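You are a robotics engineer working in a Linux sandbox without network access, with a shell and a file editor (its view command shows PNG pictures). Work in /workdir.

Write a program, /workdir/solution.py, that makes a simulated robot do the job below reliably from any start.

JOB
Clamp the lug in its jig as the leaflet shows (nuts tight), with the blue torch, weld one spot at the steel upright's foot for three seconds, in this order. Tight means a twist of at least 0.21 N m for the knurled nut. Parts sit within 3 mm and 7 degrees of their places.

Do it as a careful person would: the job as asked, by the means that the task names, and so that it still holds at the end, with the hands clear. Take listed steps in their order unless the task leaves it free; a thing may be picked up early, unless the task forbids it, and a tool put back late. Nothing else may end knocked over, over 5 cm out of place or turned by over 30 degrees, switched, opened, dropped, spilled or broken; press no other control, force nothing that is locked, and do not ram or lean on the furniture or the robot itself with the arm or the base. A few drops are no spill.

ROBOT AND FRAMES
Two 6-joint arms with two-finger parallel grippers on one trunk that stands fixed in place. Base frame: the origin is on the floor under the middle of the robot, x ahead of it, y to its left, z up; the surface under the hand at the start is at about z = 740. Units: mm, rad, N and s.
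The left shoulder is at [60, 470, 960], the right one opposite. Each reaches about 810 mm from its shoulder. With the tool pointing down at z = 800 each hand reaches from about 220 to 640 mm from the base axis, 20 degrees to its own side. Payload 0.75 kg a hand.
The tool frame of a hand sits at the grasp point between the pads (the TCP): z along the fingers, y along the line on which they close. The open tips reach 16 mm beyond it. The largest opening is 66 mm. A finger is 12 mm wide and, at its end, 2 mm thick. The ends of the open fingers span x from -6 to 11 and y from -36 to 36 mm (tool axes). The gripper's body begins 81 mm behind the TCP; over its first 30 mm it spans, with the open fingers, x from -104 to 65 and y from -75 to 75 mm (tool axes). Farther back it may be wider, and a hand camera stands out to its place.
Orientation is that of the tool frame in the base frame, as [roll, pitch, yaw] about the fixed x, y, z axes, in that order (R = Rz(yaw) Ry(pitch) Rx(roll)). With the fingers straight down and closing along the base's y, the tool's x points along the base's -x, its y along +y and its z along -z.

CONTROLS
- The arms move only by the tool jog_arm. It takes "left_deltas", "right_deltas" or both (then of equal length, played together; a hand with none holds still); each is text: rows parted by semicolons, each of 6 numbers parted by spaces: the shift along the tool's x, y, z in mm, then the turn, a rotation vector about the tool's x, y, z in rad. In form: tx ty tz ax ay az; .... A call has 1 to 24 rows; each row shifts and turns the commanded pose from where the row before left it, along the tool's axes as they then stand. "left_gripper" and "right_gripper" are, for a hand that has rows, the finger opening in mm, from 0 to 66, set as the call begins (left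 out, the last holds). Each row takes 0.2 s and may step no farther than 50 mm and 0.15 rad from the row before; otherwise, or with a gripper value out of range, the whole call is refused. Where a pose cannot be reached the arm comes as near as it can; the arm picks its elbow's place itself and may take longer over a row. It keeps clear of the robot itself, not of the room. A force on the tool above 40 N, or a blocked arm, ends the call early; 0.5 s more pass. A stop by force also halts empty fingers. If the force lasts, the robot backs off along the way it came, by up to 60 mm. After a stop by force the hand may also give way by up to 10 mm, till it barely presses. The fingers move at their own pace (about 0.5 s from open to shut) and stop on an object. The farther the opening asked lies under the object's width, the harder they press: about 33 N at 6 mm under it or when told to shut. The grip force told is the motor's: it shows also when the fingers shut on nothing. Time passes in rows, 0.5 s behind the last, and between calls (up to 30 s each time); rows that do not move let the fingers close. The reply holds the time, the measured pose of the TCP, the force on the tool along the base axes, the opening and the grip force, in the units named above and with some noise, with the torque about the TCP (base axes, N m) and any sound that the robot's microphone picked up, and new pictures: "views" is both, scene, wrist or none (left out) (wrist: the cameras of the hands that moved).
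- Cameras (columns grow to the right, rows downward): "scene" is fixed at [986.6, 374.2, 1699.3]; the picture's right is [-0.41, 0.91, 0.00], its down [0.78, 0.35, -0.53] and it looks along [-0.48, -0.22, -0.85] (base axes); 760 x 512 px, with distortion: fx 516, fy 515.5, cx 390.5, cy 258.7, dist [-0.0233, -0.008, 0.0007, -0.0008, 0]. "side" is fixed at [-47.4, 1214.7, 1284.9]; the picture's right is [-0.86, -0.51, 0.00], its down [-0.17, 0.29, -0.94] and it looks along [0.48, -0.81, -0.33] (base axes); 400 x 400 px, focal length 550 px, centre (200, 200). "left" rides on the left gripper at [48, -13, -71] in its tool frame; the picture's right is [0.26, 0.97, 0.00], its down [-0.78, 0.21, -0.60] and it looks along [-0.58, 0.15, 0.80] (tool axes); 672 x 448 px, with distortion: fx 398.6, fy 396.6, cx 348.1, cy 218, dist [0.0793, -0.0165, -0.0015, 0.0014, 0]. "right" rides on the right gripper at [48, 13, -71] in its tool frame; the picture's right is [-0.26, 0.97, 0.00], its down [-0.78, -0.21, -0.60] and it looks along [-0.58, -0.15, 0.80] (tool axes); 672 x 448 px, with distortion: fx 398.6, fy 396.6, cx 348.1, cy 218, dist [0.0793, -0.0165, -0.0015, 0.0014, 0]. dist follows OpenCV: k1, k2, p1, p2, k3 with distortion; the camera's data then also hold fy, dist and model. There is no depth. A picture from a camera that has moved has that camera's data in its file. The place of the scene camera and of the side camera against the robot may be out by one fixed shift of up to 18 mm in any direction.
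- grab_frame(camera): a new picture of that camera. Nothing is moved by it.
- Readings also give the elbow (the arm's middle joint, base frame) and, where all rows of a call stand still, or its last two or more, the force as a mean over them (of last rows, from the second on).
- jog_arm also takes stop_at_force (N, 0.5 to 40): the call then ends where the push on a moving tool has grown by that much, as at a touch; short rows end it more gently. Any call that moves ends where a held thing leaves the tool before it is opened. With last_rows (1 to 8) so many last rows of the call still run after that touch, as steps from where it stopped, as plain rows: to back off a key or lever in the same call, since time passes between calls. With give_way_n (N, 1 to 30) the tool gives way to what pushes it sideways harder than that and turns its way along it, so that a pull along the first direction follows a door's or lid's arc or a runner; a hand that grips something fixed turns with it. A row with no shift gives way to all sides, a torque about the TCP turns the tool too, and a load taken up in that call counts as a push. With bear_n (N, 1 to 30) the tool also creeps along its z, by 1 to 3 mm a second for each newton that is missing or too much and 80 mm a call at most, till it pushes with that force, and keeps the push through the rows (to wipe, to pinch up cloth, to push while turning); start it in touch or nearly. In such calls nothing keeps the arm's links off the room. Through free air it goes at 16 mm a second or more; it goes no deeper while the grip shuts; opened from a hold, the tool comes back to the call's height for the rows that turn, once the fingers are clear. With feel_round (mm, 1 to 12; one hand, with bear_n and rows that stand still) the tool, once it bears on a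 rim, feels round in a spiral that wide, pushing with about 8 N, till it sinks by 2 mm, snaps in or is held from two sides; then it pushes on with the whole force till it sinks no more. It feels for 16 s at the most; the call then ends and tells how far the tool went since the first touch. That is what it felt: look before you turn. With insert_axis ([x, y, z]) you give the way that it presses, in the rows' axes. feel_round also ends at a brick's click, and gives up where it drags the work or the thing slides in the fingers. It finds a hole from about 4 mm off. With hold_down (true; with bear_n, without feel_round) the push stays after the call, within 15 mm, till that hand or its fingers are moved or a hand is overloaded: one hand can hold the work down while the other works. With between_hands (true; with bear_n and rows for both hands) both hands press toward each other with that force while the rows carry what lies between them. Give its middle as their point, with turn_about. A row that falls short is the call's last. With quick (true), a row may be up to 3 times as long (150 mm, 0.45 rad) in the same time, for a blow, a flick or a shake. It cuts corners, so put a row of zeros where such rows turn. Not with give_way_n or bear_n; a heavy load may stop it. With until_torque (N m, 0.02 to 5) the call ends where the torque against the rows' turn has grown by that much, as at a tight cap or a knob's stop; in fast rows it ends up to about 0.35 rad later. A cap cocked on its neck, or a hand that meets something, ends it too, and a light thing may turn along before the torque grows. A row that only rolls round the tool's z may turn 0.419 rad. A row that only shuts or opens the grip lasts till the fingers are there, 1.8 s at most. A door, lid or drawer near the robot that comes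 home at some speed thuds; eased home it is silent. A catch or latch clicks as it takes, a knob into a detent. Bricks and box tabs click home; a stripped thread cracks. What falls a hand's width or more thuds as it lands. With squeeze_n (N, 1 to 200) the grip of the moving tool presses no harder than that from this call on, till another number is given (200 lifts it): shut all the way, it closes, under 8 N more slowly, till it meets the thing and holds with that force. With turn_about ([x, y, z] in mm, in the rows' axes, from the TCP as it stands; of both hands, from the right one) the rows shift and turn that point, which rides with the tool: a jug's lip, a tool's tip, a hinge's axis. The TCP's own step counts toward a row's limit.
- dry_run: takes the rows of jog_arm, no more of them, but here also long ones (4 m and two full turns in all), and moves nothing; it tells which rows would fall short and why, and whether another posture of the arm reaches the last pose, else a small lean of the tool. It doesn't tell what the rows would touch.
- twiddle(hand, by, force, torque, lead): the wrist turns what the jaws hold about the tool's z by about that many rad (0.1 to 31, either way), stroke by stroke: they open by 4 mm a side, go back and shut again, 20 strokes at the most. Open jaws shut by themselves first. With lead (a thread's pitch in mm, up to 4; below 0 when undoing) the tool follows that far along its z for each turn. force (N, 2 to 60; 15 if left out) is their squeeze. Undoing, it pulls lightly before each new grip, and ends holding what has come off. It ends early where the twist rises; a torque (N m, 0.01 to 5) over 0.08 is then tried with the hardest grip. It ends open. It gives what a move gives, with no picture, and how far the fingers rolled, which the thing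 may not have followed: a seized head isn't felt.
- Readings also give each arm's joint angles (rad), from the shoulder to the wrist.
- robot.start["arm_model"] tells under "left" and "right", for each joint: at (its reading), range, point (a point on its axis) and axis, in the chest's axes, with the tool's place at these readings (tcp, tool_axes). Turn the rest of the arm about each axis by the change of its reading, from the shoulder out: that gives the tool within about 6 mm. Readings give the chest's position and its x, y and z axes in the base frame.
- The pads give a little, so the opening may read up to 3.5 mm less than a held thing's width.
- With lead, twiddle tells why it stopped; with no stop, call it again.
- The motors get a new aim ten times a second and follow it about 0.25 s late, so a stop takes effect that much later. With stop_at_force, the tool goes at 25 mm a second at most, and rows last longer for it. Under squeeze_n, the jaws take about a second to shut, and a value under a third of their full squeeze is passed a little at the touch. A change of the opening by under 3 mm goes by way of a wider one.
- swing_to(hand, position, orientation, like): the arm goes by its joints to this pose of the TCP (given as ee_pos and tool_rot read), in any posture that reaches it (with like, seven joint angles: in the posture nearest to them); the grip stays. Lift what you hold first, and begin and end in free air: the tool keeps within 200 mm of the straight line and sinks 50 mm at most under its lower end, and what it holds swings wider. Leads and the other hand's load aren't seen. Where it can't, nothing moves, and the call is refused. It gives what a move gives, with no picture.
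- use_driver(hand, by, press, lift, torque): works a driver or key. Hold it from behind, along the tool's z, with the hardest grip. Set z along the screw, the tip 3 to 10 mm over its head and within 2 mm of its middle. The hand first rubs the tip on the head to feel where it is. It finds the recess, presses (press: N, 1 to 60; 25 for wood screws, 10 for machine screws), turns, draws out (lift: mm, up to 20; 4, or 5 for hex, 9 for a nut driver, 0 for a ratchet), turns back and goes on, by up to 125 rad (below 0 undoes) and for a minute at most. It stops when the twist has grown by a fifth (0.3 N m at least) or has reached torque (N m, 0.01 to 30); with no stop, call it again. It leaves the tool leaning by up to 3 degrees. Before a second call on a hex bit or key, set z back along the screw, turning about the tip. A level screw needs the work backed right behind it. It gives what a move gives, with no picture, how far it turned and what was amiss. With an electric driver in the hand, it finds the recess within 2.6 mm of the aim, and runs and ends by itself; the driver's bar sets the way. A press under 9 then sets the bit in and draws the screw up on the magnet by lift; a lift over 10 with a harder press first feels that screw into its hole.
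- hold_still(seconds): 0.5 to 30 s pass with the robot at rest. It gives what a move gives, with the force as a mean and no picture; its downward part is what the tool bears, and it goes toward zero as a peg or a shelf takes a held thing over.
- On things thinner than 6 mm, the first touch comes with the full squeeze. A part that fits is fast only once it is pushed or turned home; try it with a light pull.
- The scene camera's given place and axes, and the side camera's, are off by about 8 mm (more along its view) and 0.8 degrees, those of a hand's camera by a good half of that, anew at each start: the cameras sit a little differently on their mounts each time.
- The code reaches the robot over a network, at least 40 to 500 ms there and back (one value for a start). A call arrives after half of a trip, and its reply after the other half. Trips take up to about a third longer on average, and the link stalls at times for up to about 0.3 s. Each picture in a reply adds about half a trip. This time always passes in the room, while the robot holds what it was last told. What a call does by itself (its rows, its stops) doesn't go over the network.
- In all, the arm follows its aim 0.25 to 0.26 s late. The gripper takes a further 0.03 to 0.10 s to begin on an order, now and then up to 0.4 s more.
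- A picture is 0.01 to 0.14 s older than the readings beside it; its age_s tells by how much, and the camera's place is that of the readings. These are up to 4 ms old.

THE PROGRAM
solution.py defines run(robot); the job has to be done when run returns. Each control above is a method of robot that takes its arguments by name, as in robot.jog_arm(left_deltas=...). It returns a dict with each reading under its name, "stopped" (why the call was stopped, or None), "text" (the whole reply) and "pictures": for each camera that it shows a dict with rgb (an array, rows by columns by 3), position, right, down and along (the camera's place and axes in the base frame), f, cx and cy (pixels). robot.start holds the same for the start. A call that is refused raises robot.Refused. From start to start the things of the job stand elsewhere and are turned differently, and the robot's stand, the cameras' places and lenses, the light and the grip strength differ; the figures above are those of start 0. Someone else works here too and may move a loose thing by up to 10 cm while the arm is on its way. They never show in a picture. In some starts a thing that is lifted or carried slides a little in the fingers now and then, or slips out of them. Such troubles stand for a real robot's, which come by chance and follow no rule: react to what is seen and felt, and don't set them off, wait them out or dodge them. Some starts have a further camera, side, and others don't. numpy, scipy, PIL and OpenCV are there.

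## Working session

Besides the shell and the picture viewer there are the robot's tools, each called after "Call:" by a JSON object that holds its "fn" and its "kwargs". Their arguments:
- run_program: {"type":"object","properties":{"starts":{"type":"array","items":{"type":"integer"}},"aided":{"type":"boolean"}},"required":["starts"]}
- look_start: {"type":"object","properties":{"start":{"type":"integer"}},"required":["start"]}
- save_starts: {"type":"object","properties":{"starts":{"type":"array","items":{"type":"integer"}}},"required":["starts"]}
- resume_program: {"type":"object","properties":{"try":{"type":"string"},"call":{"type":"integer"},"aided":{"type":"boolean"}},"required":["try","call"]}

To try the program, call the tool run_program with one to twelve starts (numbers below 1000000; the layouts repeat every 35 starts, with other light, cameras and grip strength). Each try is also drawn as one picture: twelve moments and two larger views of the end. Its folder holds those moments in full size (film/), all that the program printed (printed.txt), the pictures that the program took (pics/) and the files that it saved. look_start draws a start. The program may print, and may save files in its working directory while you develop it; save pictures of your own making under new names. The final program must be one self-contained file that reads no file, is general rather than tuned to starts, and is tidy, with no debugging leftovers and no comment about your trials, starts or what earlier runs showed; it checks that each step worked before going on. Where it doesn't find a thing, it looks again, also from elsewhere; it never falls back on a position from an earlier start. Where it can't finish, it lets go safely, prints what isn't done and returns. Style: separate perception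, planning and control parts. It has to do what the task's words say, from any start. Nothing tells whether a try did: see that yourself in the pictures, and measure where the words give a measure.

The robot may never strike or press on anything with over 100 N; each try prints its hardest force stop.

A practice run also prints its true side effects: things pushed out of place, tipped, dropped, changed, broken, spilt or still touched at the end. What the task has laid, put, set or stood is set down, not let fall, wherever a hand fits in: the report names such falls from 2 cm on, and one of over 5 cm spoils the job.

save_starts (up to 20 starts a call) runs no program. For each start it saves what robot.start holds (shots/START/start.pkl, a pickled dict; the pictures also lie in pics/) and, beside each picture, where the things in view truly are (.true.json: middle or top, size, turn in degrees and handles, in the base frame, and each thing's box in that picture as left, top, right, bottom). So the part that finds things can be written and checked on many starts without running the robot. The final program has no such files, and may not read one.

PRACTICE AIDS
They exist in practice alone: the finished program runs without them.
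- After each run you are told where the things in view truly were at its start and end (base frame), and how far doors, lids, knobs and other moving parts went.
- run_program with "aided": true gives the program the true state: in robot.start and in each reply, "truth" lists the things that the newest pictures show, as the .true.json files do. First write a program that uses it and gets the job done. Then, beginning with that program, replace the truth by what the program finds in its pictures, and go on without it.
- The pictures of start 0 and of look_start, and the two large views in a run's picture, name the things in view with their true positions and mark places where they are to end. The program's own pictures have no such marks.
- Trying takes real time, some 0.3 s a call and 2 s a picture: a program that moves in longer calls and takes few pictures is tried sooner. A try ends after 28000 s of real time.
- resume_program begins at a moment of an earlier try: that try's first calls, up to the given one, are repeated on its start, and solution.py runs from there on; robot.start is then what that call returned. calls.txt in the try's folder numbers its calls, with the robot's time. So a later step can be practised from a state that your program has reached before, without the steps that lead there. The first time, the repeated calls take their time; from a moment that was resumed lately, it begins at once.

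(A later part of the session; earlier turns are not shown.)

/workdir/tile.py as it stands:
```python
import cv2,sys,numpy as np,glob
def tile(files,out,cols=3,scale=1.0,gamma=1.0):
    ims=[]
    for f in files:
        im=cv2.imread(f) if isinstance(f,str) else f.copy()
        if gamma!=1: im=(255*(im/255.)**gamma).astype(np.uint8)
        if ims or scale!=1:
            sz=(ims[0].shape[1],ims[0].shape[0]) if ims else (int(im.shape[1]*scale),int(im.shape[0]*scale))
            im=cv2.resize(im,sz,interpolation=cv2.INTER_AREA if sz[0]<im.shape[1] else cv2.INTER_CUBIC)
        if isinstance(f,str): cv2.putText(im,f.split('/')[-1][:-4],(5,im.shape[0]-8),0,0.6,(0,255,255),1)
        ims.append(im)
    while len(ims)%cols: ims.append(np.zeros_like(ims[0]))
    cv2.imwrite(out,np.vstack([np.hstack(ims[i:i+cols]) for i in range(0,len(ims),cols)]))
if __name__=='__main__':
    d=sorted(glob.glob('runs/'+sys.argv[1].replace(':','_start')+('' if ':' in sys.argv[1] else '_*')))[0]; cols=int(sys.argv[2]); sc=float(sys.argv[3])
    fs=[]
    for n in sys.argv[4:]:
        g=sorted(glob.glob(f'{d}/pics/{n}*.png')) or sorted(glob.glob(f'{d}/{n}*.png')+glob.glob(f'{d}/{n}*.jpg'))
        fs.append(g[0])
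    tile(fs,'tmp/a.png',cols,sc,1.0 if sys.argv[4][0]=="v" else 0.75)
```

```bash
cd /workdir; W=170 ./pr 033:1079 284 290 ; W=170 ./pr 033:1079 345 420 | grep -E "SINK|SET|clamp " | cut -c1-150 | sed 's/slip.*TRUE/TRUE/'; python3 tile.py 033:1079 2 1.1 v0287a v0287b
```

```text
284 watch left moved [0.61 0.19 -0.43 -0.04 -0.04 0.05] [0.86 205, 0.82 484, 0.76 73] F [-3.1 4.2 2.]
284 watch right moved [-0.18 0.13 0.26 -0.09 0.01 -0.09] [0.88 213, 0.87 548, 0.86 91] F [-3.8 -1.3 2.2]
284 clamp [76.28 1.29 46.75 0.65 1.99 0.17] slip [-0.21 0.04 0.31 -0.05 0.14 0.08] TRUE [73. -3. 55.] -9.0 2
284 SINK [-0.82 1.29 18.75 0.65 1.99 0.17] pressed 2.2 5 q1 1.276
287 watch left moved [0.55 0.47 -0.35 -0.03 -0.04 0.07] [0.85 197, 0.81 495, 0.75 75] F [-3.2 2.9 2.1]
287 watch right moved [-0.17 0.15 0.3 -0.11 0.01 -0.08] [0.88 207, 0.87 539, 0.85 92] F [-3.8 -1.3 2.2]
287 clamp [77.24 0.18 45.06 -0.22 1.35 0.19] slip [0.23 -0.02 -0.31 0.11 -0.1 -0.26] TRUE [75. -4. 53.] -9.0 2
287 SINK [0.14 0.18 17.06 -0.22 1.35 0.19] pressed 4.0 5 q1 1.285
290 watch left moved [0.64 0.13 -0.27 -0.04 -0.05 0.07] [0.85 196, 0.81 496, 0.76 74] F [-7. 6.7 4.3]
290 watch right moved [-0.19 0.15 0.33 -0.1 0.01 -0.08] [0.88 203, 0.87 536, 0.86 92] F [-3.8 -1.3 2.2]
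290 clamp [77.95 -0.15 45.08 -0.17 1.17 0.14] slip [-0.06 -0. 0.08 -0.03 0.07 -0.01] TRUE [75. -5. 53.] -9.0 2
290 SINK [0.85 -0.15 17.08 -0.17 1.17 0.14] pressed 7.5 5 q1 1.286
345 choose clamp [62.51 154.85 -0.62 -0.37 -0.2 2.5] [0.95 184, 0.94 178, 0.95 203] [13. 13. 9.2 1.9 0.8 2.6 0. -2.1 -0.5 -1. -2.8] TRUE [63. 155. 6.]
345 MOVE clamp left final 8.5 pinch 2 head 2 lean 55 camz -0.8 -> head 0 lean 55 camz -0.8
348 locate clamp [63.5 154.73 -1.15 -0.2 -0.27 2.69] moved [0.99 -0.12 -0.52 0.17 -0.06 0.19] 0.89 101 0.89 101 TRUE [63. 155. 6.] 3.0 0
348 choose clamp [63.8 154.8 -1.26 -0.05 -0.32 2.68] [0.89 101] [5. 3.5] TRUE [63. 155. 6.] 3.0 0
350 locate clamp [65.42 154.56 -0.66 0.01 -0.27 2.65] moved [1.62 -0.24 0.6 0.06 0.05 -0.03] 0.84 120 0.84 120 TRUE [63. 155. 6.] 3.0 0
350 choose clamp [65.37 154.56 -0.66 0.05 -0.26 2.66] [0.84 120] [4.9 3.8] TRUE [63. 155. 6.] 3.0 0
365 clamp [75.41 -1.39 73.55 0.15 0.5 0.03] TRUE [75. -1. 79.] 0.0 0
368 clamp [76.49 -1.9 60. -0.08 -0.35 -0.49] TRUE [76. -1. 66.] 0.0 0
371 clamp [77.55 -1.1 55.21 -0.31 0.37 0.1] TRUE [77. -1. 61.] 1.0 0
371 SINK [-0.15 -1.1 27.21 -0.31 0.37 0.1] pressed 0.0 0 q1 1.386
374 clamp [78.1 0.09 48.65 -0.09 0.22 -0.04] TRUE [78. 0. 55.] 1.0 1
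374 SINK [0.4 0.09 20.65 -0.09 0.22 -0.04] pressed 0.0 0 q1 1.400
377 clamp [79.26 0.02 48.1 -0.57 0.29 -0.16] TRUE [79. 0. 54.] 1.0 1
377 SINK [1.56 0.02 20.1 -0.57 0.29 -0.16] pressed 3.0 0 q1 1.402
380 clamp [78.91 0.36 46.81 -0.46 0.01 0.17] TRUE [79. 1. 53.] 1.0 0
380 SINK [1.21 0.36 18.81 -0.46 0.01 0.17] pressed 1.7 1 q1 1.403
383 clamp [77.7 0.13 45.2 -0.59 0.81 0.3] TRUE [77. 0. 51.] 1.0 1
383 SINK [-0. 0.13 17.2 -0.59 0.81 0.3] pressed 0.0 2 q1 1.404
386 clamp [77. 0.26 37.49 -1.15 0.86 -0.06] TRUE [77. 0. 44.] 0.0 1
386 SINK [-0.7 0.26 9.49 -1.15 0.86 -0.06] pressed 0.0 2 q1 1.404
389 clamp [76.98 -0.21 29.68 -2.65 0.63 -0.] TRUE [77. 0. 36.] 1.0 2
389 SINK [-0.72 -0.21 1.68 -2.65 0.63 -0.] pressed 0.0 2 q1 1.407
392 clamp [77.06 -0.09 28.34 -3.41 -0.21 -0.05] TRUE [77. 0. 35.] 0.0 3
392 SINK [-0.64 -0.09 0.34 -3.41 -0.21 -0.05] pressed 1.8 2 q1 1.396
397 clamp [76.82 0.67 27.63 0.03 -0.12 -0.06] TRUE [77. 1. 34.] 0.0 0
397 SET clamp True 0.89 185 [-0.88 0.67 -0.37 0.03 -0.12 -0.06]
398 MOVE clamp left final 2.5 pinch 0 head 22 lean 28 camz 0.5 -> head -0 lean 28 camz 0.5
401 locate clamp [-5.88 111.29 -0.14 -0.04 -0.14 -160.44] moved [-1.16 -1.96 0.1 0.02 0.03 -2.94] 0.96 174 0.96 174 TRUE [-6. 112. 6.] -160.0 0
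401 choose clamp [-5.88 111.29 -0.15 -0.09 -0.11 -160.44] [0.96 174] [7.4 4.6] TRUE [-6. 112. 6.] -160.0 0
403 locate clamp [-5.95 111.17 -0.07 -0.18 -0.64 -160.42] moved [-0.07 -0.12 0.08 -0.38 -0. 0.03] 0.92 267 0.92 267 TRUE [-6. 112. 6.] -160.0 0
403 choose clamp [-5.95 111.15 -0.04 -0.28 -0.9 -160.43] [0.92 267] [8.6 5.4] TRUE [-6. 112. 6.] -160.0 0
418 clamp [-78.5 -2.07 72.05 0.25 0.43 179.78] TRUE [-78. -2. 78.] 180.0 1
```

View /workdir/tmp/a.png

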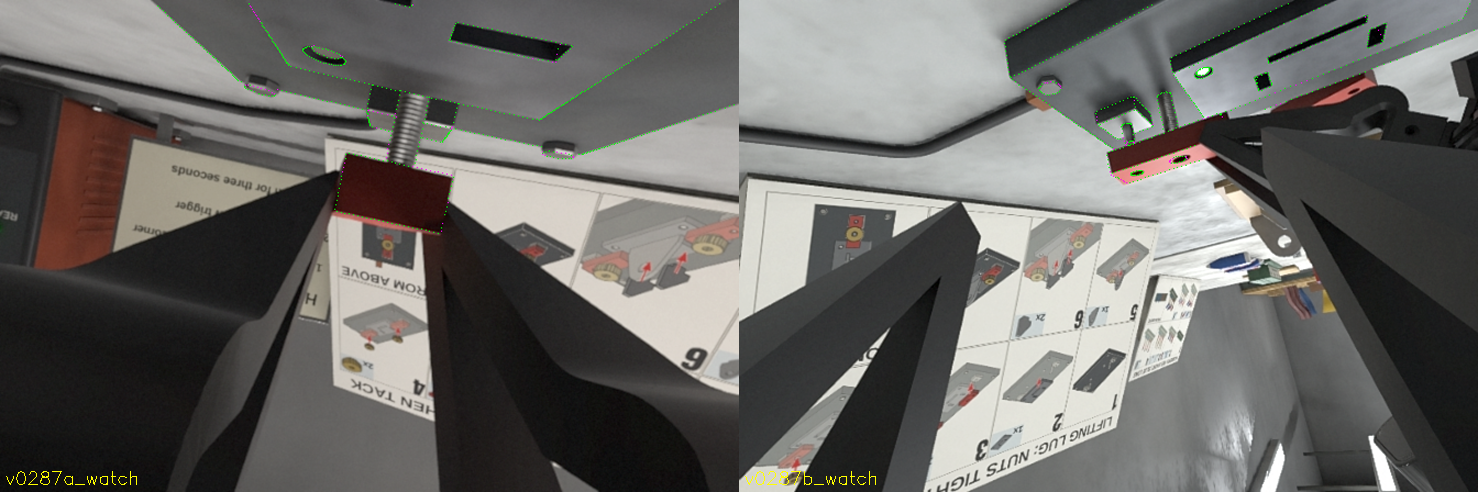

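```bash
cd /workdir; for f in runs/02[2-9]*/solution.py; do grep -A4 "^UPRIGHT = " $f | grep -E "Pinch" | tr -d '\n' | cut -c1-260; echo " $f"; done | awk '{k=$0; sub(/ runs.*/,"",k); if(k!=p) print; p=k}' | sed 's/  */ /g'; cat exp/m_3.py; ls exp; cat dg
```

```text
 pinches=[Pinch(shift(z=56), 6), Pinch(shift(0, 0.9, 48) @ rz(90), 46, 4), Pinch(shift(0, 3.6, 46) @ rz(90), 46, 4.1)])
 runs/022_start34/solution.py
 pinches=[Pinch(shift(z=56), 6), Pinch(shift(0, 0.9, 48) @ rz(90), 46, 4), Pinch(shift(0, 3.6, 46) @ rz(90), 46, 4.1)])
 runs/023_start0/solution.py
 pinches=[Pinch(shift(z=56), 6), Pinch(shift(0, 0.9, 48) @ rz(90), 46, 4), Pinch(shift(0, 3.6, 46) @ rz(90), 46, 4.1)])
 runs/024_start3/solution.py
 pinches=[Pinch(shift(z=56), 6), Pinch(shift(0, 0.9, 48) @ rz(90), 46, 4), Pinch(shift(0, 3.6, 46) @ rz(90), 46, 4.1)])
 runs/025_start3/solution.py
 pinches=[Pinch(shift(z=56), 6), Pinch(shift(0, 0.9, 48) @ rz(90), 46, 4), Pinch(shift(0, 3.6, 46) @ rz(90), 46, 4.1)])
 runs/026_start0/solution.py
 pinches=[Pinch(shift(z=56), 6), Pinch(shift(0, 0.9, 48) @ rz(90), 46, 4), Pinch(shift(0, 3.6, 46) @ rz(90), 46, 4.1)])
 runs/027_start34/solution.py
 pinches=[Pinch(shift(z=56), 6)] # lying flat, it is taken with one finger in its eye + [Pinch(shift(z=43.2) @ ry(a) @ shift(13.9, 2.6) @ rx(-90) @ rz(90), 15.3, 4, 10, 28) for a in (-21, 201)])
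 runs/028_start10/solution.py
 pinches=[Pinch(shift(z=56), 6)] # lying flat, it is taken with one finger in its eye + [Pinch(shift(z=43.2) @ ry(angle) @ shift(0, 0.4, 13.9) @ rx(-90), 15.3, 4, spare=10, lean=10, level=True)
 runs/029_start10/solution.py

_full=body
def body(job):
    if STATE: do(job,[0,5])
    else: _full(job)
e2.py
e3.py
e4.py
e5.py
e6.py
e7.py
lib.py
m_1.py
m_2.py
m_3.py
m_4.py
main.py
t1.py
t2.py
t3.py
t4.py
#!/bin/bash
# dg RUN [pattern]
for d in runs/$1_start*; do echo "--- $d"; grep -E "${2:-TROUBLE|STOP|HEARD thud|Refused|Error}" $d/printed.txt | sed 's/  */ /g' | cut -c1-${W:-150}; done
```

```bash
cd /workdir; wc src/*.py; cat build.py; cat exp/main.py; ls exp
```

```text
   184    923   7350 src/a_geom.py
   152   1115   8261 src/b_shapes.py
   308   2005  16643 src/c_fit.py
    73    517   4172 src/d_hand.py
   150    940   7598 src/e_model.py
   253   1749  14688 src/f_bench.py
   415   2975  23567 src/g_plan.py
   181   1047   9726 src/h_arm.py
   482   2654  24801 src/j_job.py
    17     41    489 src/z_run.py
  2215  13966 117295 total
"""python3 build.py [exp/file.py] [run:start call]  -> solution.py (debug);  python3 build.py final"""
import sys,glob,base64,zlib,re
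import os
a=sys.argv[1:]
src=''.join(open(f).read() for f in sorted(glob.glob('src/[a-z]_*.py')))
if a[:1]==['final']:
    src=''.join(l for l in src.splitlines(True) if '#DBG' not in l)
    src=re.sub(r'\n{4,}','\n\n\n',src).rstrip()+'\n'
else:
    src+=open('dbg/rec.py').read(); states=[]
    for r,n in zip(a[1::2],a[2::2]):
        n=int(n); d='runs/'+r.replace(':','_start'); d=d if os.path.isdir(d) else glob.glob(d+'_*')[0]; f=sorted(glob.glob(d+f'/state_{n:04d}_*.pkl'),key=os.path.getmtime)[-1]; print(f)
        t=[float(l.split()[1]) for l in open(d+'/calls.txt') if l.split()[:1]==[str(n)]][0]
        states.append((t,n,f,base64.b64encode(zlib.compress(open(f,'rb').read())).decode()))
    src+=f'STATES={states!r}\n'+(open('exp/main.py').read() if a[0].startswith('exp/m_') else '')+open(a[0]).read()
compile(src,'solution.py','exec'); open('solution.py','w').write(src); print(len(src.splitlines()),'lines')

def begin(r):
    global JIG_AT
    if STATE: job=restore(STATE); JIG_AT=job.jig_at
    else:
        job=Job(r); to=[t for t in r.start.get('truth',[]) if t['name']=='blue torch']; job.done=[]
        JIG_AT=job.jig_at=np.array([round((to[0]['centre'][0]-465)/50)*50+445,round(to[0]['centre'][1],-1)+280,740]) if to else None
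        job.survey(); checkpoint('survey',job)
    if 'trouble' in STATE_NAME:
        job.free_hands(); job.find_again(job.at_work); checkpoint('recovered',job)
    return job
def do(job,ks):
    for k in ks:
        if k not in job.done:
            name,step=job.steps()[k]; job.persist(step); job.done.append(k); checkpoint('step%d'%k,job)
def body(job):
    do(job,range(13)); job.free_hands(); print('ALL DONE')
def run(robot):
    global STATE,STATE_NAME
    _,N0,STATE_NAME,STATE=min(STATES+[(0,0,'',None)],key=lambda s:abs(s[0]-robot.start['time']))
    r=Rec(robot,N0)
    try: body(begin(r))
    except Exception: traceback.print_exc(file=sys.stdout)
    finally: r.save(); print('\n'*1500+' '*600)
e2.py
e3.py
e4.py
e5.py
e6.py
e7.py
lib.py
m_1.py
m_2.py
m_3.py
m_4.py
main.py
t1.py
t2.py
t3.py
t4.py
```

```bash
cd /workdir; cat src/j_job.py | head -520
```

```text
# ======================================================================================
# Control: the job
# ======================================================================================

LIGHT, HARD = 8, 200  # squeezes in N; the hard one leaves the grip its whole strength
TIGHT = 0.21  # N m
PITCH = 1.25  # of the studs' thread
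WELD_SECONDS = 3.3  # with a margin for a gripper that begins late


class Job:
    def __init__(self, robot):
        self.arms = [Arm(robot, "left"), Arm(robot, "right")]
        self.bench = Bench()
        self.planner = Planner(self.bench, self.arms)
        self.at_work = None  # the thing that a hand last went for
        self.welded = False

    def other(self, arm):
        return self.arms[arm is self.arms[0]]

    def travel(self, arm, posture, **options):
        arm.swing(*self.planner.route(arm, posture), **options)

    def rest(self, arm):
        if np.abs(arm.wanted - rest_posture(arm))[:5].max() > 0.05:
            self.travel(arm, rest_posture(arm))

    def views(self, *arms):
        views = {arm: arm.view() for arm in arms}
        for arm, view in views.items():
            other = self.other(arm)
            if apart(arm.tool, other.tool)[0] < 350:
                mask_hand(view, other.tool, other.gap, HAND_HULLS)
        return views

    def look_from(self, arm, posture):
        self.rest(self.other(arm))
        self.travel(arm, posture, opening=OPEN)
        return arm.view()

    # ---- Looking around

    def find_jig(self):
        """Put the world's origin under the jig."""
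        for point, arm in itertools.product([(20, -20, 0), (20, -160, 0), (20, 120, 0), (120, 0, 0)], self.arms[::-1]):
            posture = self.planner.overlook(arm, np.array(point), 370)
            tool = None if posture is None else self.bench.find_jig(self.look_from(arm, posture))
            if tool is not None:
                offset = (arm.tool - tool)[:3, 3] * [1, 1, 0]
                for each in self.arms:
                    each.calibration.origin += offset
                return
        raise Trouble("the jig was not found")

    def calibrate(self, arm):
        for _ in range(10):
            self.bench.watch({arm: self.look_from(arm, self.planner.lesson(arm))}, [self.bench.jig])
            if len(arm.calibration.sightings) == 5:
                note("terms", np.degrees(arm.calibration.terms[:8]), arm.calibration.terms[8:], arm.mount[:3, 3])  #DBG
                return
        raise Trouble(f"the {arm.hand} camera does not make out the jig")

    def examine(self, thing):
        """Look at a thing from three sides. Tells whether it is about where it was thought to be."""
        arm = self.arms[bool(thing.middle[1] + self.arms[0].calibration.origin[1] < 0)]
        views = [self.look_from(arm, posture) for posture in self.planner.around(arm, thing)]
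        return bool(views) and self.bench.examine(views, thing)

    def look_for(self, sets, point, distance, fallen):
        """Look down on a point and strike off the sets that show. Gives the points where others were only glimpsed."""
        arm, glimpses = self.arms[bool(point[1] < 0)], []
        posture = self.planner.overlook(arm, np.r_[point[:2], 0], distance)
        if sets and posture is not None:
            view = self.look_from(arm, posture)
            for members in list(sets):
                share = self.bench.spot(view, members, fallen)
                if share and (self.examine(members[0]) if fallen else share > 0.55):
                    self.bench.things += members
                    sets.remove(members)
                elif share and not fallen:
                    glimpses.append(members[0].middle)
        return glimpses

    def search(self, sets, points, fallen=False):
        """Look down on points, one after the other, till each set of things is found."""
        self.bench.things, self.bench.surveyed = self.bench.besides(*sum(sets, [])), False
        for distance, point in itertools.product((250, 300) if fallen else (330, 260), points):
            for glimpse in self.look_for(sets, point, distance, fallen):
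                self.look_for(sets, glimpse, 250, fallen)
            if not sets:
                return
        raise Trouble("not found: " + ", ".join(members[0].kind.name for members in sets))

    def survey(self):
        self.find_jig()
        for arm, side, kinds in ((self.arms[1], -1, (TORCH, NUT, NUT)), (self.arms[0], 1, (BOARD, CLAMP, CLAMP))):
            self.calibrate(arm)
            self.search([new_set(kind) for kind in kinds], sweep(side))
        self.bench.surveyed = True

    def find_again(self, thing):
        """Find out where a thing is now and how it lies, and where the board is if it stood on that."""
        company = [other for other in self.bench.set_of(thing) if other is not thing]
        if company and company[0].kind is BOARD:
            self.search([company], sweep_from(company[0].middle))
        thing.rest_at(thing.place)
        points = sweep_from(thing.middle)
        if not self.examine(thing):
            self.search([[thing]], points, fallen=True)
        self.bench.surveyed = True

    # ---- Taking and setting down

    def take(self, move):
        arm, thing, kind = move.arm, move.thing, move.thing.kind
        self.at_work, planned = thing, thing.place
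        view = self.look_from(arm, within_reach(arm, shift(z=30) @ backed(planned @ move.grasp, 70)))
        if not self.bench.locate(view, thing, 12) or apart(planned, thing.place)[1] > 25:
            raise Trouble(f"the {kind.name} has moved")
        arm.glide(backed(thing.place @ move.grasp, 35))
        if not self.bench.locate(arm.view(), thing, 4) or apart(planned, thing.place)[1] > 25:
            raise Trouble(f"the {kind.name} has moved")
        tool = thing.place @ move.grasp
        arm.glide(backed(tool, 22), pace=4, opening=opening_for(move.pinch) if move.pinch else OPEN)
        arm.settle(backed(tool, 16), 1.2)
        arm.glide(backed(tool, 3), pace=3)
        arm.settle(tool, 0.8)
        miss = to_step(inv(arm.tool @ pose(PAD)) @ tool @ pose(PAD))
        arm.grip(0, squeeze_n=HARD)
        note("gripped", arm.gap, deg(miss))  #DBG
        if not (0.8 * move.pinch.width - 2.5 < arm.gap < move.pinch.width + 2.5 if move.pinch else arm.gap > 8):
            raise Trouble(f"the fingers missed the {kind.name}")
        arm.held, arm.held_gap = thing, arm.gap
        arm.hold = pose(PAD) @ from_step(miss * [1, 0, 1, 0, 1, 0]) @ inv(move.grasp @ pose(PAD))
        arm.glide(shift(z=kind.entry + 16) @ tool, pace=3, free=False)

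    def sight(self, arms, anchors, learn=True):
        """Look at what the first arm holds. Gives the tool's pose on it, as that arm has to be told it here."""
        arm, thing, views = arms[0], arms[0].held, self.views(*arms)
        if not shown(self.bench.watch(views, anchors, learn=learn), thing, least=0.52):
            self.bench.refit_hold(views, arm)
            if not shown(self.bench.watch(views, anchors, learn=False), thing, least=0.4):
                raise Trouble(f"the {thing.kind.name} does not show in the fingers")
        seen = pose(thing.place[:3, 3], (arm.tool @ arm.hold)[:3, :3])
        return inv(seen) @ arm.tool

    def bring(self, move, above, aside=0.0, watched=False):
        """Carry what the arm holds to above its goal, and get the other arm to look on. Gives the arms that look."""
        arm, helper, kind = move.arm, self.other(move.arm), move.thing.kind
        tool = move.goal @ inv(arm.hold)
        self.travel(arm, within_reach(arm, shift(0, aside, above + 45) @ tool))
        arm.glide(shift(0, aside, above + 18) @ tool, pace=8)
        arm.glide(shift(0, aside, above) @ tool, pace=5)
        if watched:
            posture = self.planner.viewpoint(helper, arm, [tool, arm.tool, backed(tool, 35)],
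                                             Thing(kind, Frame(shift(z=kind.entry) @ move.goal)))
            if posture is not None:
                self.travel(helper, posture, opening=OPEN)
                return [arm, helper]
        return [arm]

    def sink(self, arms, anchors, goal, entry, depth):
        """Steer the held thing down by sight till it is at `depth` or gets no farther. Gives its offset then."""
        arm, waits, pressed, expected = arms[0], 0, 0.0, np.inf
        for _ in range(16):
            self.sight(arms, anchors, learn=False)
            offset = (arm.held.place - goal)[:3, 3]
            sideways, height = -offset[:2].clip(-3, 3), offset[2]
            pressed = pressed + height - expected if height < entry + 1.5 else 0.0
            pressed = max(0.0, pressed, (arm.tool - arm.calibration.tool(arm.wanted))[2, 3] - 3)
            note("      SINK", deg(mismatch(goal, arm.held.place)), "pressed %.1f" % pressed, waits, "q1 %.3f" % arm.q[1])  #DBG
            if height < depth + 0.6 or pressed > 5:
                break
            if height > entry + 4:
                down = 0.7 * (height - entry - 1)
            elif height > entry - 1.5 and np.linalg.norm(sideways) > (0.5 + 0.1 * waits if entry else 3) and waits < 5:
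                down, waits = 0.0, waits + 1
            else:
                down = min(3.5 if height > entry - 2 else 7, height - depth + 1.5, 7.5 - pressed)
            if arm.steer(0.8 * sideways, down):
                break
            expected = height - down
        return offset

    def lower(self, arms, anchors, goal, entry=0.0, caught=2.5, depth=0.0, aside=0.0):
        """Bring the held thing down onto its goal, which meets it at `entry` and guides it from `caught` on."""
        arm = arms[0]
        for aim in np.vstack([np.zeros((2, 2)), circle(0, 0, 1.2, 4)]):
            for hover in (shift(0, 0.8 * aside, entry + 14), shift(0, 0.3 * aside, entry + 7)):
                tool = goal @ self.sight(arms, anchors)
                if clearance(shift(z=caught) @ tool, arm.gap, self.bench.besides(arm.held)) < -2:
                    raise Trouble(f"the {arm.held.kind.name} has slid too far in the fingers")
                arm.glide(hover @ tool, pace=3)
            x, y, z = self.sink(arms, anchors, shift(*aim) @ goal, entry, depth)
            if z < caught and np.hypot(x, y) < (1.9 if entry else 5):
                return
            lifts = [shift(-x, aside - y, max(z, entry) + height - z) for height in (10, 26)]
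            arm.glide(shift(z=max(3, entry - z)) @ arm.tool, *(lifts @ arm.tool), pace=3, free=False)
        raise Trouble(f"the {arm.held.kind.name} does not go down onto its place")

    def lay_down(self, move):
        """Set the held thing down on the table: by sight if it is held squarely."""
        arm, thing = move.arm, move.thing
        arms = self.bring(move, 25)
        if move.pinch:
            self.lower(arms, self.bench.fixed, move.goal)
        else:
            arm.glide(shift(z=-1) @ move.goal @ inv(arm.hold), pace=2, free=False)
        arm.let_go()
        thing.rest_at(move.goal)
        if not self.bench.locate(arm.view(), thing, 8, SURE):
            self.find_again(thing)

    def insert(self, move):
        """Put the held thing on its seat, let go, and see that it rests there."""
        arm, thing, kind = move.arm, move.thing, move.thing.kind
        arms = self.bring(move, kind.entry + 25, kind.aside, True)
        self.lower(arms, self.bench.fixed, move.goal, kind.entry, kind.caught, kind.depth, kind.aside)
        x, y, z = thing.place[:3, 3]
        if kind is NUT:
            self.rest(self.other(arm))
            self.start_thread(arm, shift(x, y, z))
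            arms = [arm]
        arm.let_go()
        thing.rest_at(pose((x, y, z if kind is NUT else move.goal[2, 3]), move.goal[:3, :3]))
        if not self.bench.confirm(self.views(*arms), thing, move.goal):
            raise Trouble(f"the {kind.name} does not rest on its seat")
        self.rest(self.other(arm))

    def install(self, kind, seat, whim):
        """Take one step toward having a part of this kind fixed on the seat. Tells whether it is."""
        for thing in self.bench.loose(kind):
            if thing.sits_on(seat):
                if kind is NUT:
                    checkpoint("on_stud", self)  #DBG
                    self.screw_down(thing, seat)
                self.bench.fix(thing, seat)
                return True
        move = self.planner.next_move(self.bench.loose(kind), seat, whim)
        note("MOVE", kind.name, move.arm.hand, "final" if move.final else six(move.goal), "%.1f" % move.cost, "pinch", move.pinch and kind.pinches.index(move.pinch), describe(move.thing.place @ move.grasp), "->", describe(move.goal @ move.grasp))  #DBG
        self.take(move)
        checkpoint("taken", self)  #DBG
        (self.insert if move.final else self.lay_down)(move)
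        return False

    def inspect(self, whim):
        """Look again at the parts that merely stand in slots. They count as loose till they are installed anew."""
        arm, parts = self.arms[0], [thing for thing in self.bench.things if thing.kind in (UPRIGHT, GUSSET)]
        self.bench.fixed = [thing for thing in self.bench.fixed if thing not in parts]
        views = {arm: self.look_from(arm, self.planner.side_view(arm, (-0.6, 1, 1), whim))}
        for thing in parts:
            if not self.bench.confirm(views, thing, thing.place):
                self.find_again(thing)
        return True

    # ---- The nuts

    def start_thread(self, arm, axis):
        """Turn a nut that has just been put on its stud as far as the hand gets."""
        tools = axis @ shift(z=-1.5) @ rz(-np.arange(0, 121, STROKE_STEP)) @ inv(axis) @ arm.tool
        room = clearance(tools, opening_for(NUT.pinches[0]), self.bench.besides(arm.held))
        good = (arm.calibration.margin(tools) > 0.04) & (room > 1)
        count = np.argmin(np.r_[True, good[1:], False])
        arm.follow([arm.calibration.joints(tool) for tool in tools[:count]], free=False)
        note("started", 6 * count, arm.gap, arm.force, arm.moment)  #DBG

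    def nut_height(self, arm, nut, seat):
        """Measure how high a nut on its stud is above its seat."""
        x, y, _ = nut.place[:3, 3]
        if not shown(self.bench.watch(self.views(arm), self.bench.fixed, nut), nut):
            raise Trouble("the nut does not show on its stud")
        nut.rest_at(shift(x, y, max(nut.place[2, 3], seat[2, 3])))
        return nut.place[2, 3] - seat[2, 3]

    @staticmethod
    def stroke(arm, nut, grasps, squeeze, legs=1):
        """Take the hand round the nut and, open, back again. Gives the twist (N m) that it read after each leg."""
        arm.settle(nut.place @ grasps[0], 1.5)
        postures, twists = [arm.calibration.joints(nut.place @ grasp) for grasp in grasps], []
        if squeeze:
            arm.grip(0, rows=3, squeeze_n=squeeze)
        for leg in np.array_split(postures[1:], legs):
            arm.follow(leg, free=not squeeze)
            twists.append((arm.moment + np.cross(arm.force, arm.tool[:3, :3] @ PAD) / 1000)[2])
        gap = arm.gap
        note("stroke %s at %.2f gap %.1f" % (squeeze, nut.place[2, 3] - 40, arm.gap), "twist", np.array(twists), "grip", REC.last[arm.hand + "_finger_force"], versus(nut))  #DBG
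        arm.follow(postures[-1:] * 2 + postures[::-1], opening=opening_for(NUT.pinches[0]))
        if gap < NUT.pinches[0].width - 6:
            raise Trouble("the fingers slipped off the nut")
        return np.array(twists)

    def run_down(self, arm, nut, seat, grasps):
        """Turn a nut with long strokes, a good way farther than it seems to need. The light grip slips once it is down."""
        advance = PITCH * STROKE_STEP * (len(grasps) - 1) / 360
        x, y, _ = nut.place[:3, 3]
        heights = np.arange(self.nut_height(arm, nut, seat), -2, -advance)
        arm.glide(nut.place @ grasps[0], pace=3)
        for height in heights:
            nut.rest_at(shift(x, y, seat[2, 3] + max(0, height)))
            self.stroke(arm, nut, grasps, LIGHT)
        if self.nut_height(arm, nut, seat) > 2:
            raise Trouble("the nut does not run down its stud")

    def tighten(self, arm, nut, grasps):
        """Turn a nut with short, hard strokes, till several of them have met more twist than is asked for."""
        grasps = grasps[max(0, len(grasps) // 2 - 2):][:5]
        stroke = functools.partial(self.stroke, arm, nut, grasps, legs=len(grasps) - 1)
        arm.glide(nut.place @ grasps[0])
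        idle, firm = (stroke(0) + stroke(0)) / 2, 0
        for _ in range(24):
            firm += max(stroke(HARD) - idle) > TIGHT
            if firm == 4:
                break
        if not firm:
            raise Trouble("the nut does not get tight")

    def screw_down(self, nut, seat):
        self.at_work = nut
        nut.rest_at(shift(*seat[:2, 3], nut.place[2, 3]))
        arm, grasps = self.planner.strokes(nut)
        note("STROKES", arm.hand, len(grasps), describe(grasps[0]), describe(grasps[-1]))  #DBG
        self.rest(self.other(arm))
        self.travel(arm, within_reach(arm, shift(z=45) @ nut.place @ grasps[0]), opening=opening_for(NUT.pinches[0]))
        arm.glide(shift(z=22) @ nut.place @ grasps[0], pace=6)
        self.run_down(arm, nut, seat, grasps)
        checkpoint("run_down", self)  #DBG
        self.tighten(arm, nut, grasps)
        arm.let_go()

    # ---- The weld

    def aim(self, arms, goal):
        """Shift the torch by sight till its nozzle is where it is in the goal."""
        arm, torch = arms[0], arms[0].held
        for mm in (12, 5, 1.5, 0, 0, 0):
            self.sight(arms, self.bench.fixed)
            note("nozzle", apply(arm.held.place, NOZZLE[:3, 3]) - CORNER, "turned %.1f" % apart(torch.place, goal)[1])  #DBG
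            if apart(torch.place, goal)[1] > 12:
                raise Trouble("the torch turns in the fingers")
            miss = mismatch(torch.place @ NOZZLE, goal @ NOZZLE)[:3]
            if np.all(abs(miss) < (4, 2, 2)):
                break
            arm.glide(pose(miss + (0, -mm, mm)) @ arm.tool, pace=2)

    @staticmethod
    def squeeze_trigger(arm):
        """Hold the trigger down for the weld's time. The fingers shut and open equally late after their orders."""
        arm.grip(50, rows=1)
        before = arm.time
        arm.grip(50, rows=1)
        began, overhead = arm.time, min(arm.time - before - ROW, 1.2)
        try:
            arm.grip(0, rows=2, squeeze_n=HARD)
            down = "click" in arm.heard or -3 < arm.gap - TORCH.pinches[0].width < 3.5
            note("trigger", arm.time - began, arm.gap, arm.heard)  #DBG
            if down:
                arm.grip(0, rows=max(1, round((began + WELD_SECONDS - arm.time - overhead) / ROW)))
            note("held", arm.time - began)  #DBG
        finally:
            arm.grip(OPEN, rows=1)
        return down

    def tack(self, move):
        """Weld the spot: one hand holds the torch at the corner, and the other squeezes its trigger."""
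        arm, other, torch = move.arm, self.other(move.arm), move.thing
        self.bring(move, 85, -40)
        for height in (50, 25):
            self.sight([arm], self.bench.fixed)
            note("pivot", six(move.grasp @ arm.hold))  #DBG
            move, squeeze = self.planner.weld(torch)
            note("WELD again", round(move.cost, 2), ypr(move.goal), (move.goal @ NOZZLE)[:3, 2], squeeze[:3, 1:3].T.ravel())  #DBG
            arm.glide(shift(0, -25, height) @ move.goal @ move.grasp, pace=5)
        self.travel(other, within_reach(other, backed(move.goal @ squeeze, 110)), opening=OPEN)
        lookout = other.wanted
        try:
            self.aim([arm, other], move.goal)
            for distance in (45, 0):
                other.glide(backed(torch.place @ squeeze, distance), pace=6)
                self.sight([arm, other], self.bench.fixed)
            other.settle(torch.place @ squeeze, 1)
            note("nozzle", apply(arm.held.place, NOZZLE[:3, 3]) - CORNER)  #DBG
            checkpoint("aimed", self)  #DBG
            if abs(np.linalg.norm((torch.place @ NOZZLE)[:3, 3] - CORNER) - STANDOFF) > 5.5:
                raise Trouble("the nozzle is not at the corner")
            self.welded = self.squeeze_trigger(other)
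            if not self.welded:
                raise Trouble("the trigger did not go down")
        finally:
            if other.wanted is not lookout:
                other.glide(backed(other.tool, 70), free=False)
                other.swing(lookout)
            self.rest(other)
        arm.glide(shift(0, -20, 40) @ arm.tool)

    def hang_up(self, arm):
        """Put the torch back in its stand. It goes there high up, which lifts its hose clear of the forks."""
        torch, (stand,) = arm.held, self.bench.loose(STAND)
        move = Move(0, arm, torch, goal=stand.place @ CRADLE)
        arm.swing(within_reach(arm, shift(z=290 - torch.place[2, 3]) @ arm.tool),
                  within_reach(arm, shift(20, -20, 190) @ move.goal @ inv(arm.hold)))
        self.lower(self.bring(move, 45, watched=True), [stand], move.goal, caught=6, depth=2)
        if apart(torch.place, move.goal)[1] > 5:
            raise Trouble("the torch does not go down into its stand")
        arm.glide(shift(z=-2) @ move.goal @ inv(arm.hold), pace=2, free=False)
        arm.let_go()
        torch.rest_at(move.goal)
        if not self.bench.locate(arm.view(), torch, 5):
            raise Trouble("the torch does not rest in its stand")

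    def check_bead(self, whim):
        """Look for the bead, from a second side if need be. Without one, the spot counts as not welded."""
        arm = self.arms[1]
        for way in ((-0.3, -1, 1), (0.3, -1, 1.4)):
            view = self.look_from(arm, self.planner.side_view(arm, way, whim))
            self.bench.watch({arm: view}, self.bench.fixed)
            if self.bench.bead(view):
                return True
        self.welded = False
        raise Trouble("no bead shows at the corner")

    def weld(self, whim):
        """Take one step toward the spot being welded and the torch being back. Tells whether they are."""
        (torch,), (stand,) = self.bench.loose(TORCH), self.bench.loose(STAND)
        if not self.welded:
            move, _ = self.planner.weld(torch, whim)
            note("WELD", round(move.cost, 2), ypr(move.goal), (move.goal @ NOZZLE)[:3, 2], describe(move.grasp))  #DBG
            self.take(move)
            self.tack(move)
        elif max(apart(torch.place, stand.place @ CRADLE)) < 20:
            return self.check_bead(whim)
        else:
            move = self.planner.next_move([torch], stand.place @ CRADLE, whim)
            self.take(move)
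        self.hang_up(move.arm)
        return False

    # ---- The whole

    def free_hands(self, anywhere=False):
        """Get the empty hands clear of the things, and set down what a hand still holds."""
        for arm in sorted(self.arms, key=lambda arm: arm.held is not None):
            arm.anchor()
            if arm.held:
                arm.swing(within_reach(arm, shift(z=35) @ arm.tool), free=False)
                if arm.held.kind is TORCH and not anywhere:
                    self.hang_up(arm)
                else:
                    self.lay_down(self.planner.put_aside(arm, arm.held, inv(arm.hold)))
            elif arm.tool[2, 3] < TALLEST:
                arm.let_go()
            self.rest(arm)

    def persist(self, step):
        """Repeat a step till it tells that it is done. After a trouble, clear up and look what is where."""
        self.at_work, troubles, upset = None, [], False
        for _ in range(24):
            try:
                if upset:
                    self.free_hands()
                    if self.at_work:
                        self.find_again(self.at_work)
                    self.at_work, upset = None, False
                    checkpoint("recovered", self)  #DBG
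                if step(whim=0.3 * len(troubles)):
                    return
            except Trouble as trouble:
                note("TROUBLE", trouble); checkpoint("trouble", self)  #DBG
                troubles.append(str(trouble))
                upset = True
                if troubles.count(str(trouble)) > 4 or len(troubles) > 9:
                    raise
        raise Trouble("the attempts lead nowhere")

    def steps(self):
        """The job's steps in their order, each with its name."""
        fitting = [(f"tighten a {kind.name}" if kind is NUT else f"seat a {kind.name}",
                    functools.partial(self.install, kind, seat)) for kind, seat in LEAFLET]
        refitting = [(f"re{name} if it has shifted", step) for name, step in fitting[-3:]]
        return fitting + [("look the parts over", self.inspect), *refitting,
                          ("weld the spot and put the torch back", self.weld)]
```

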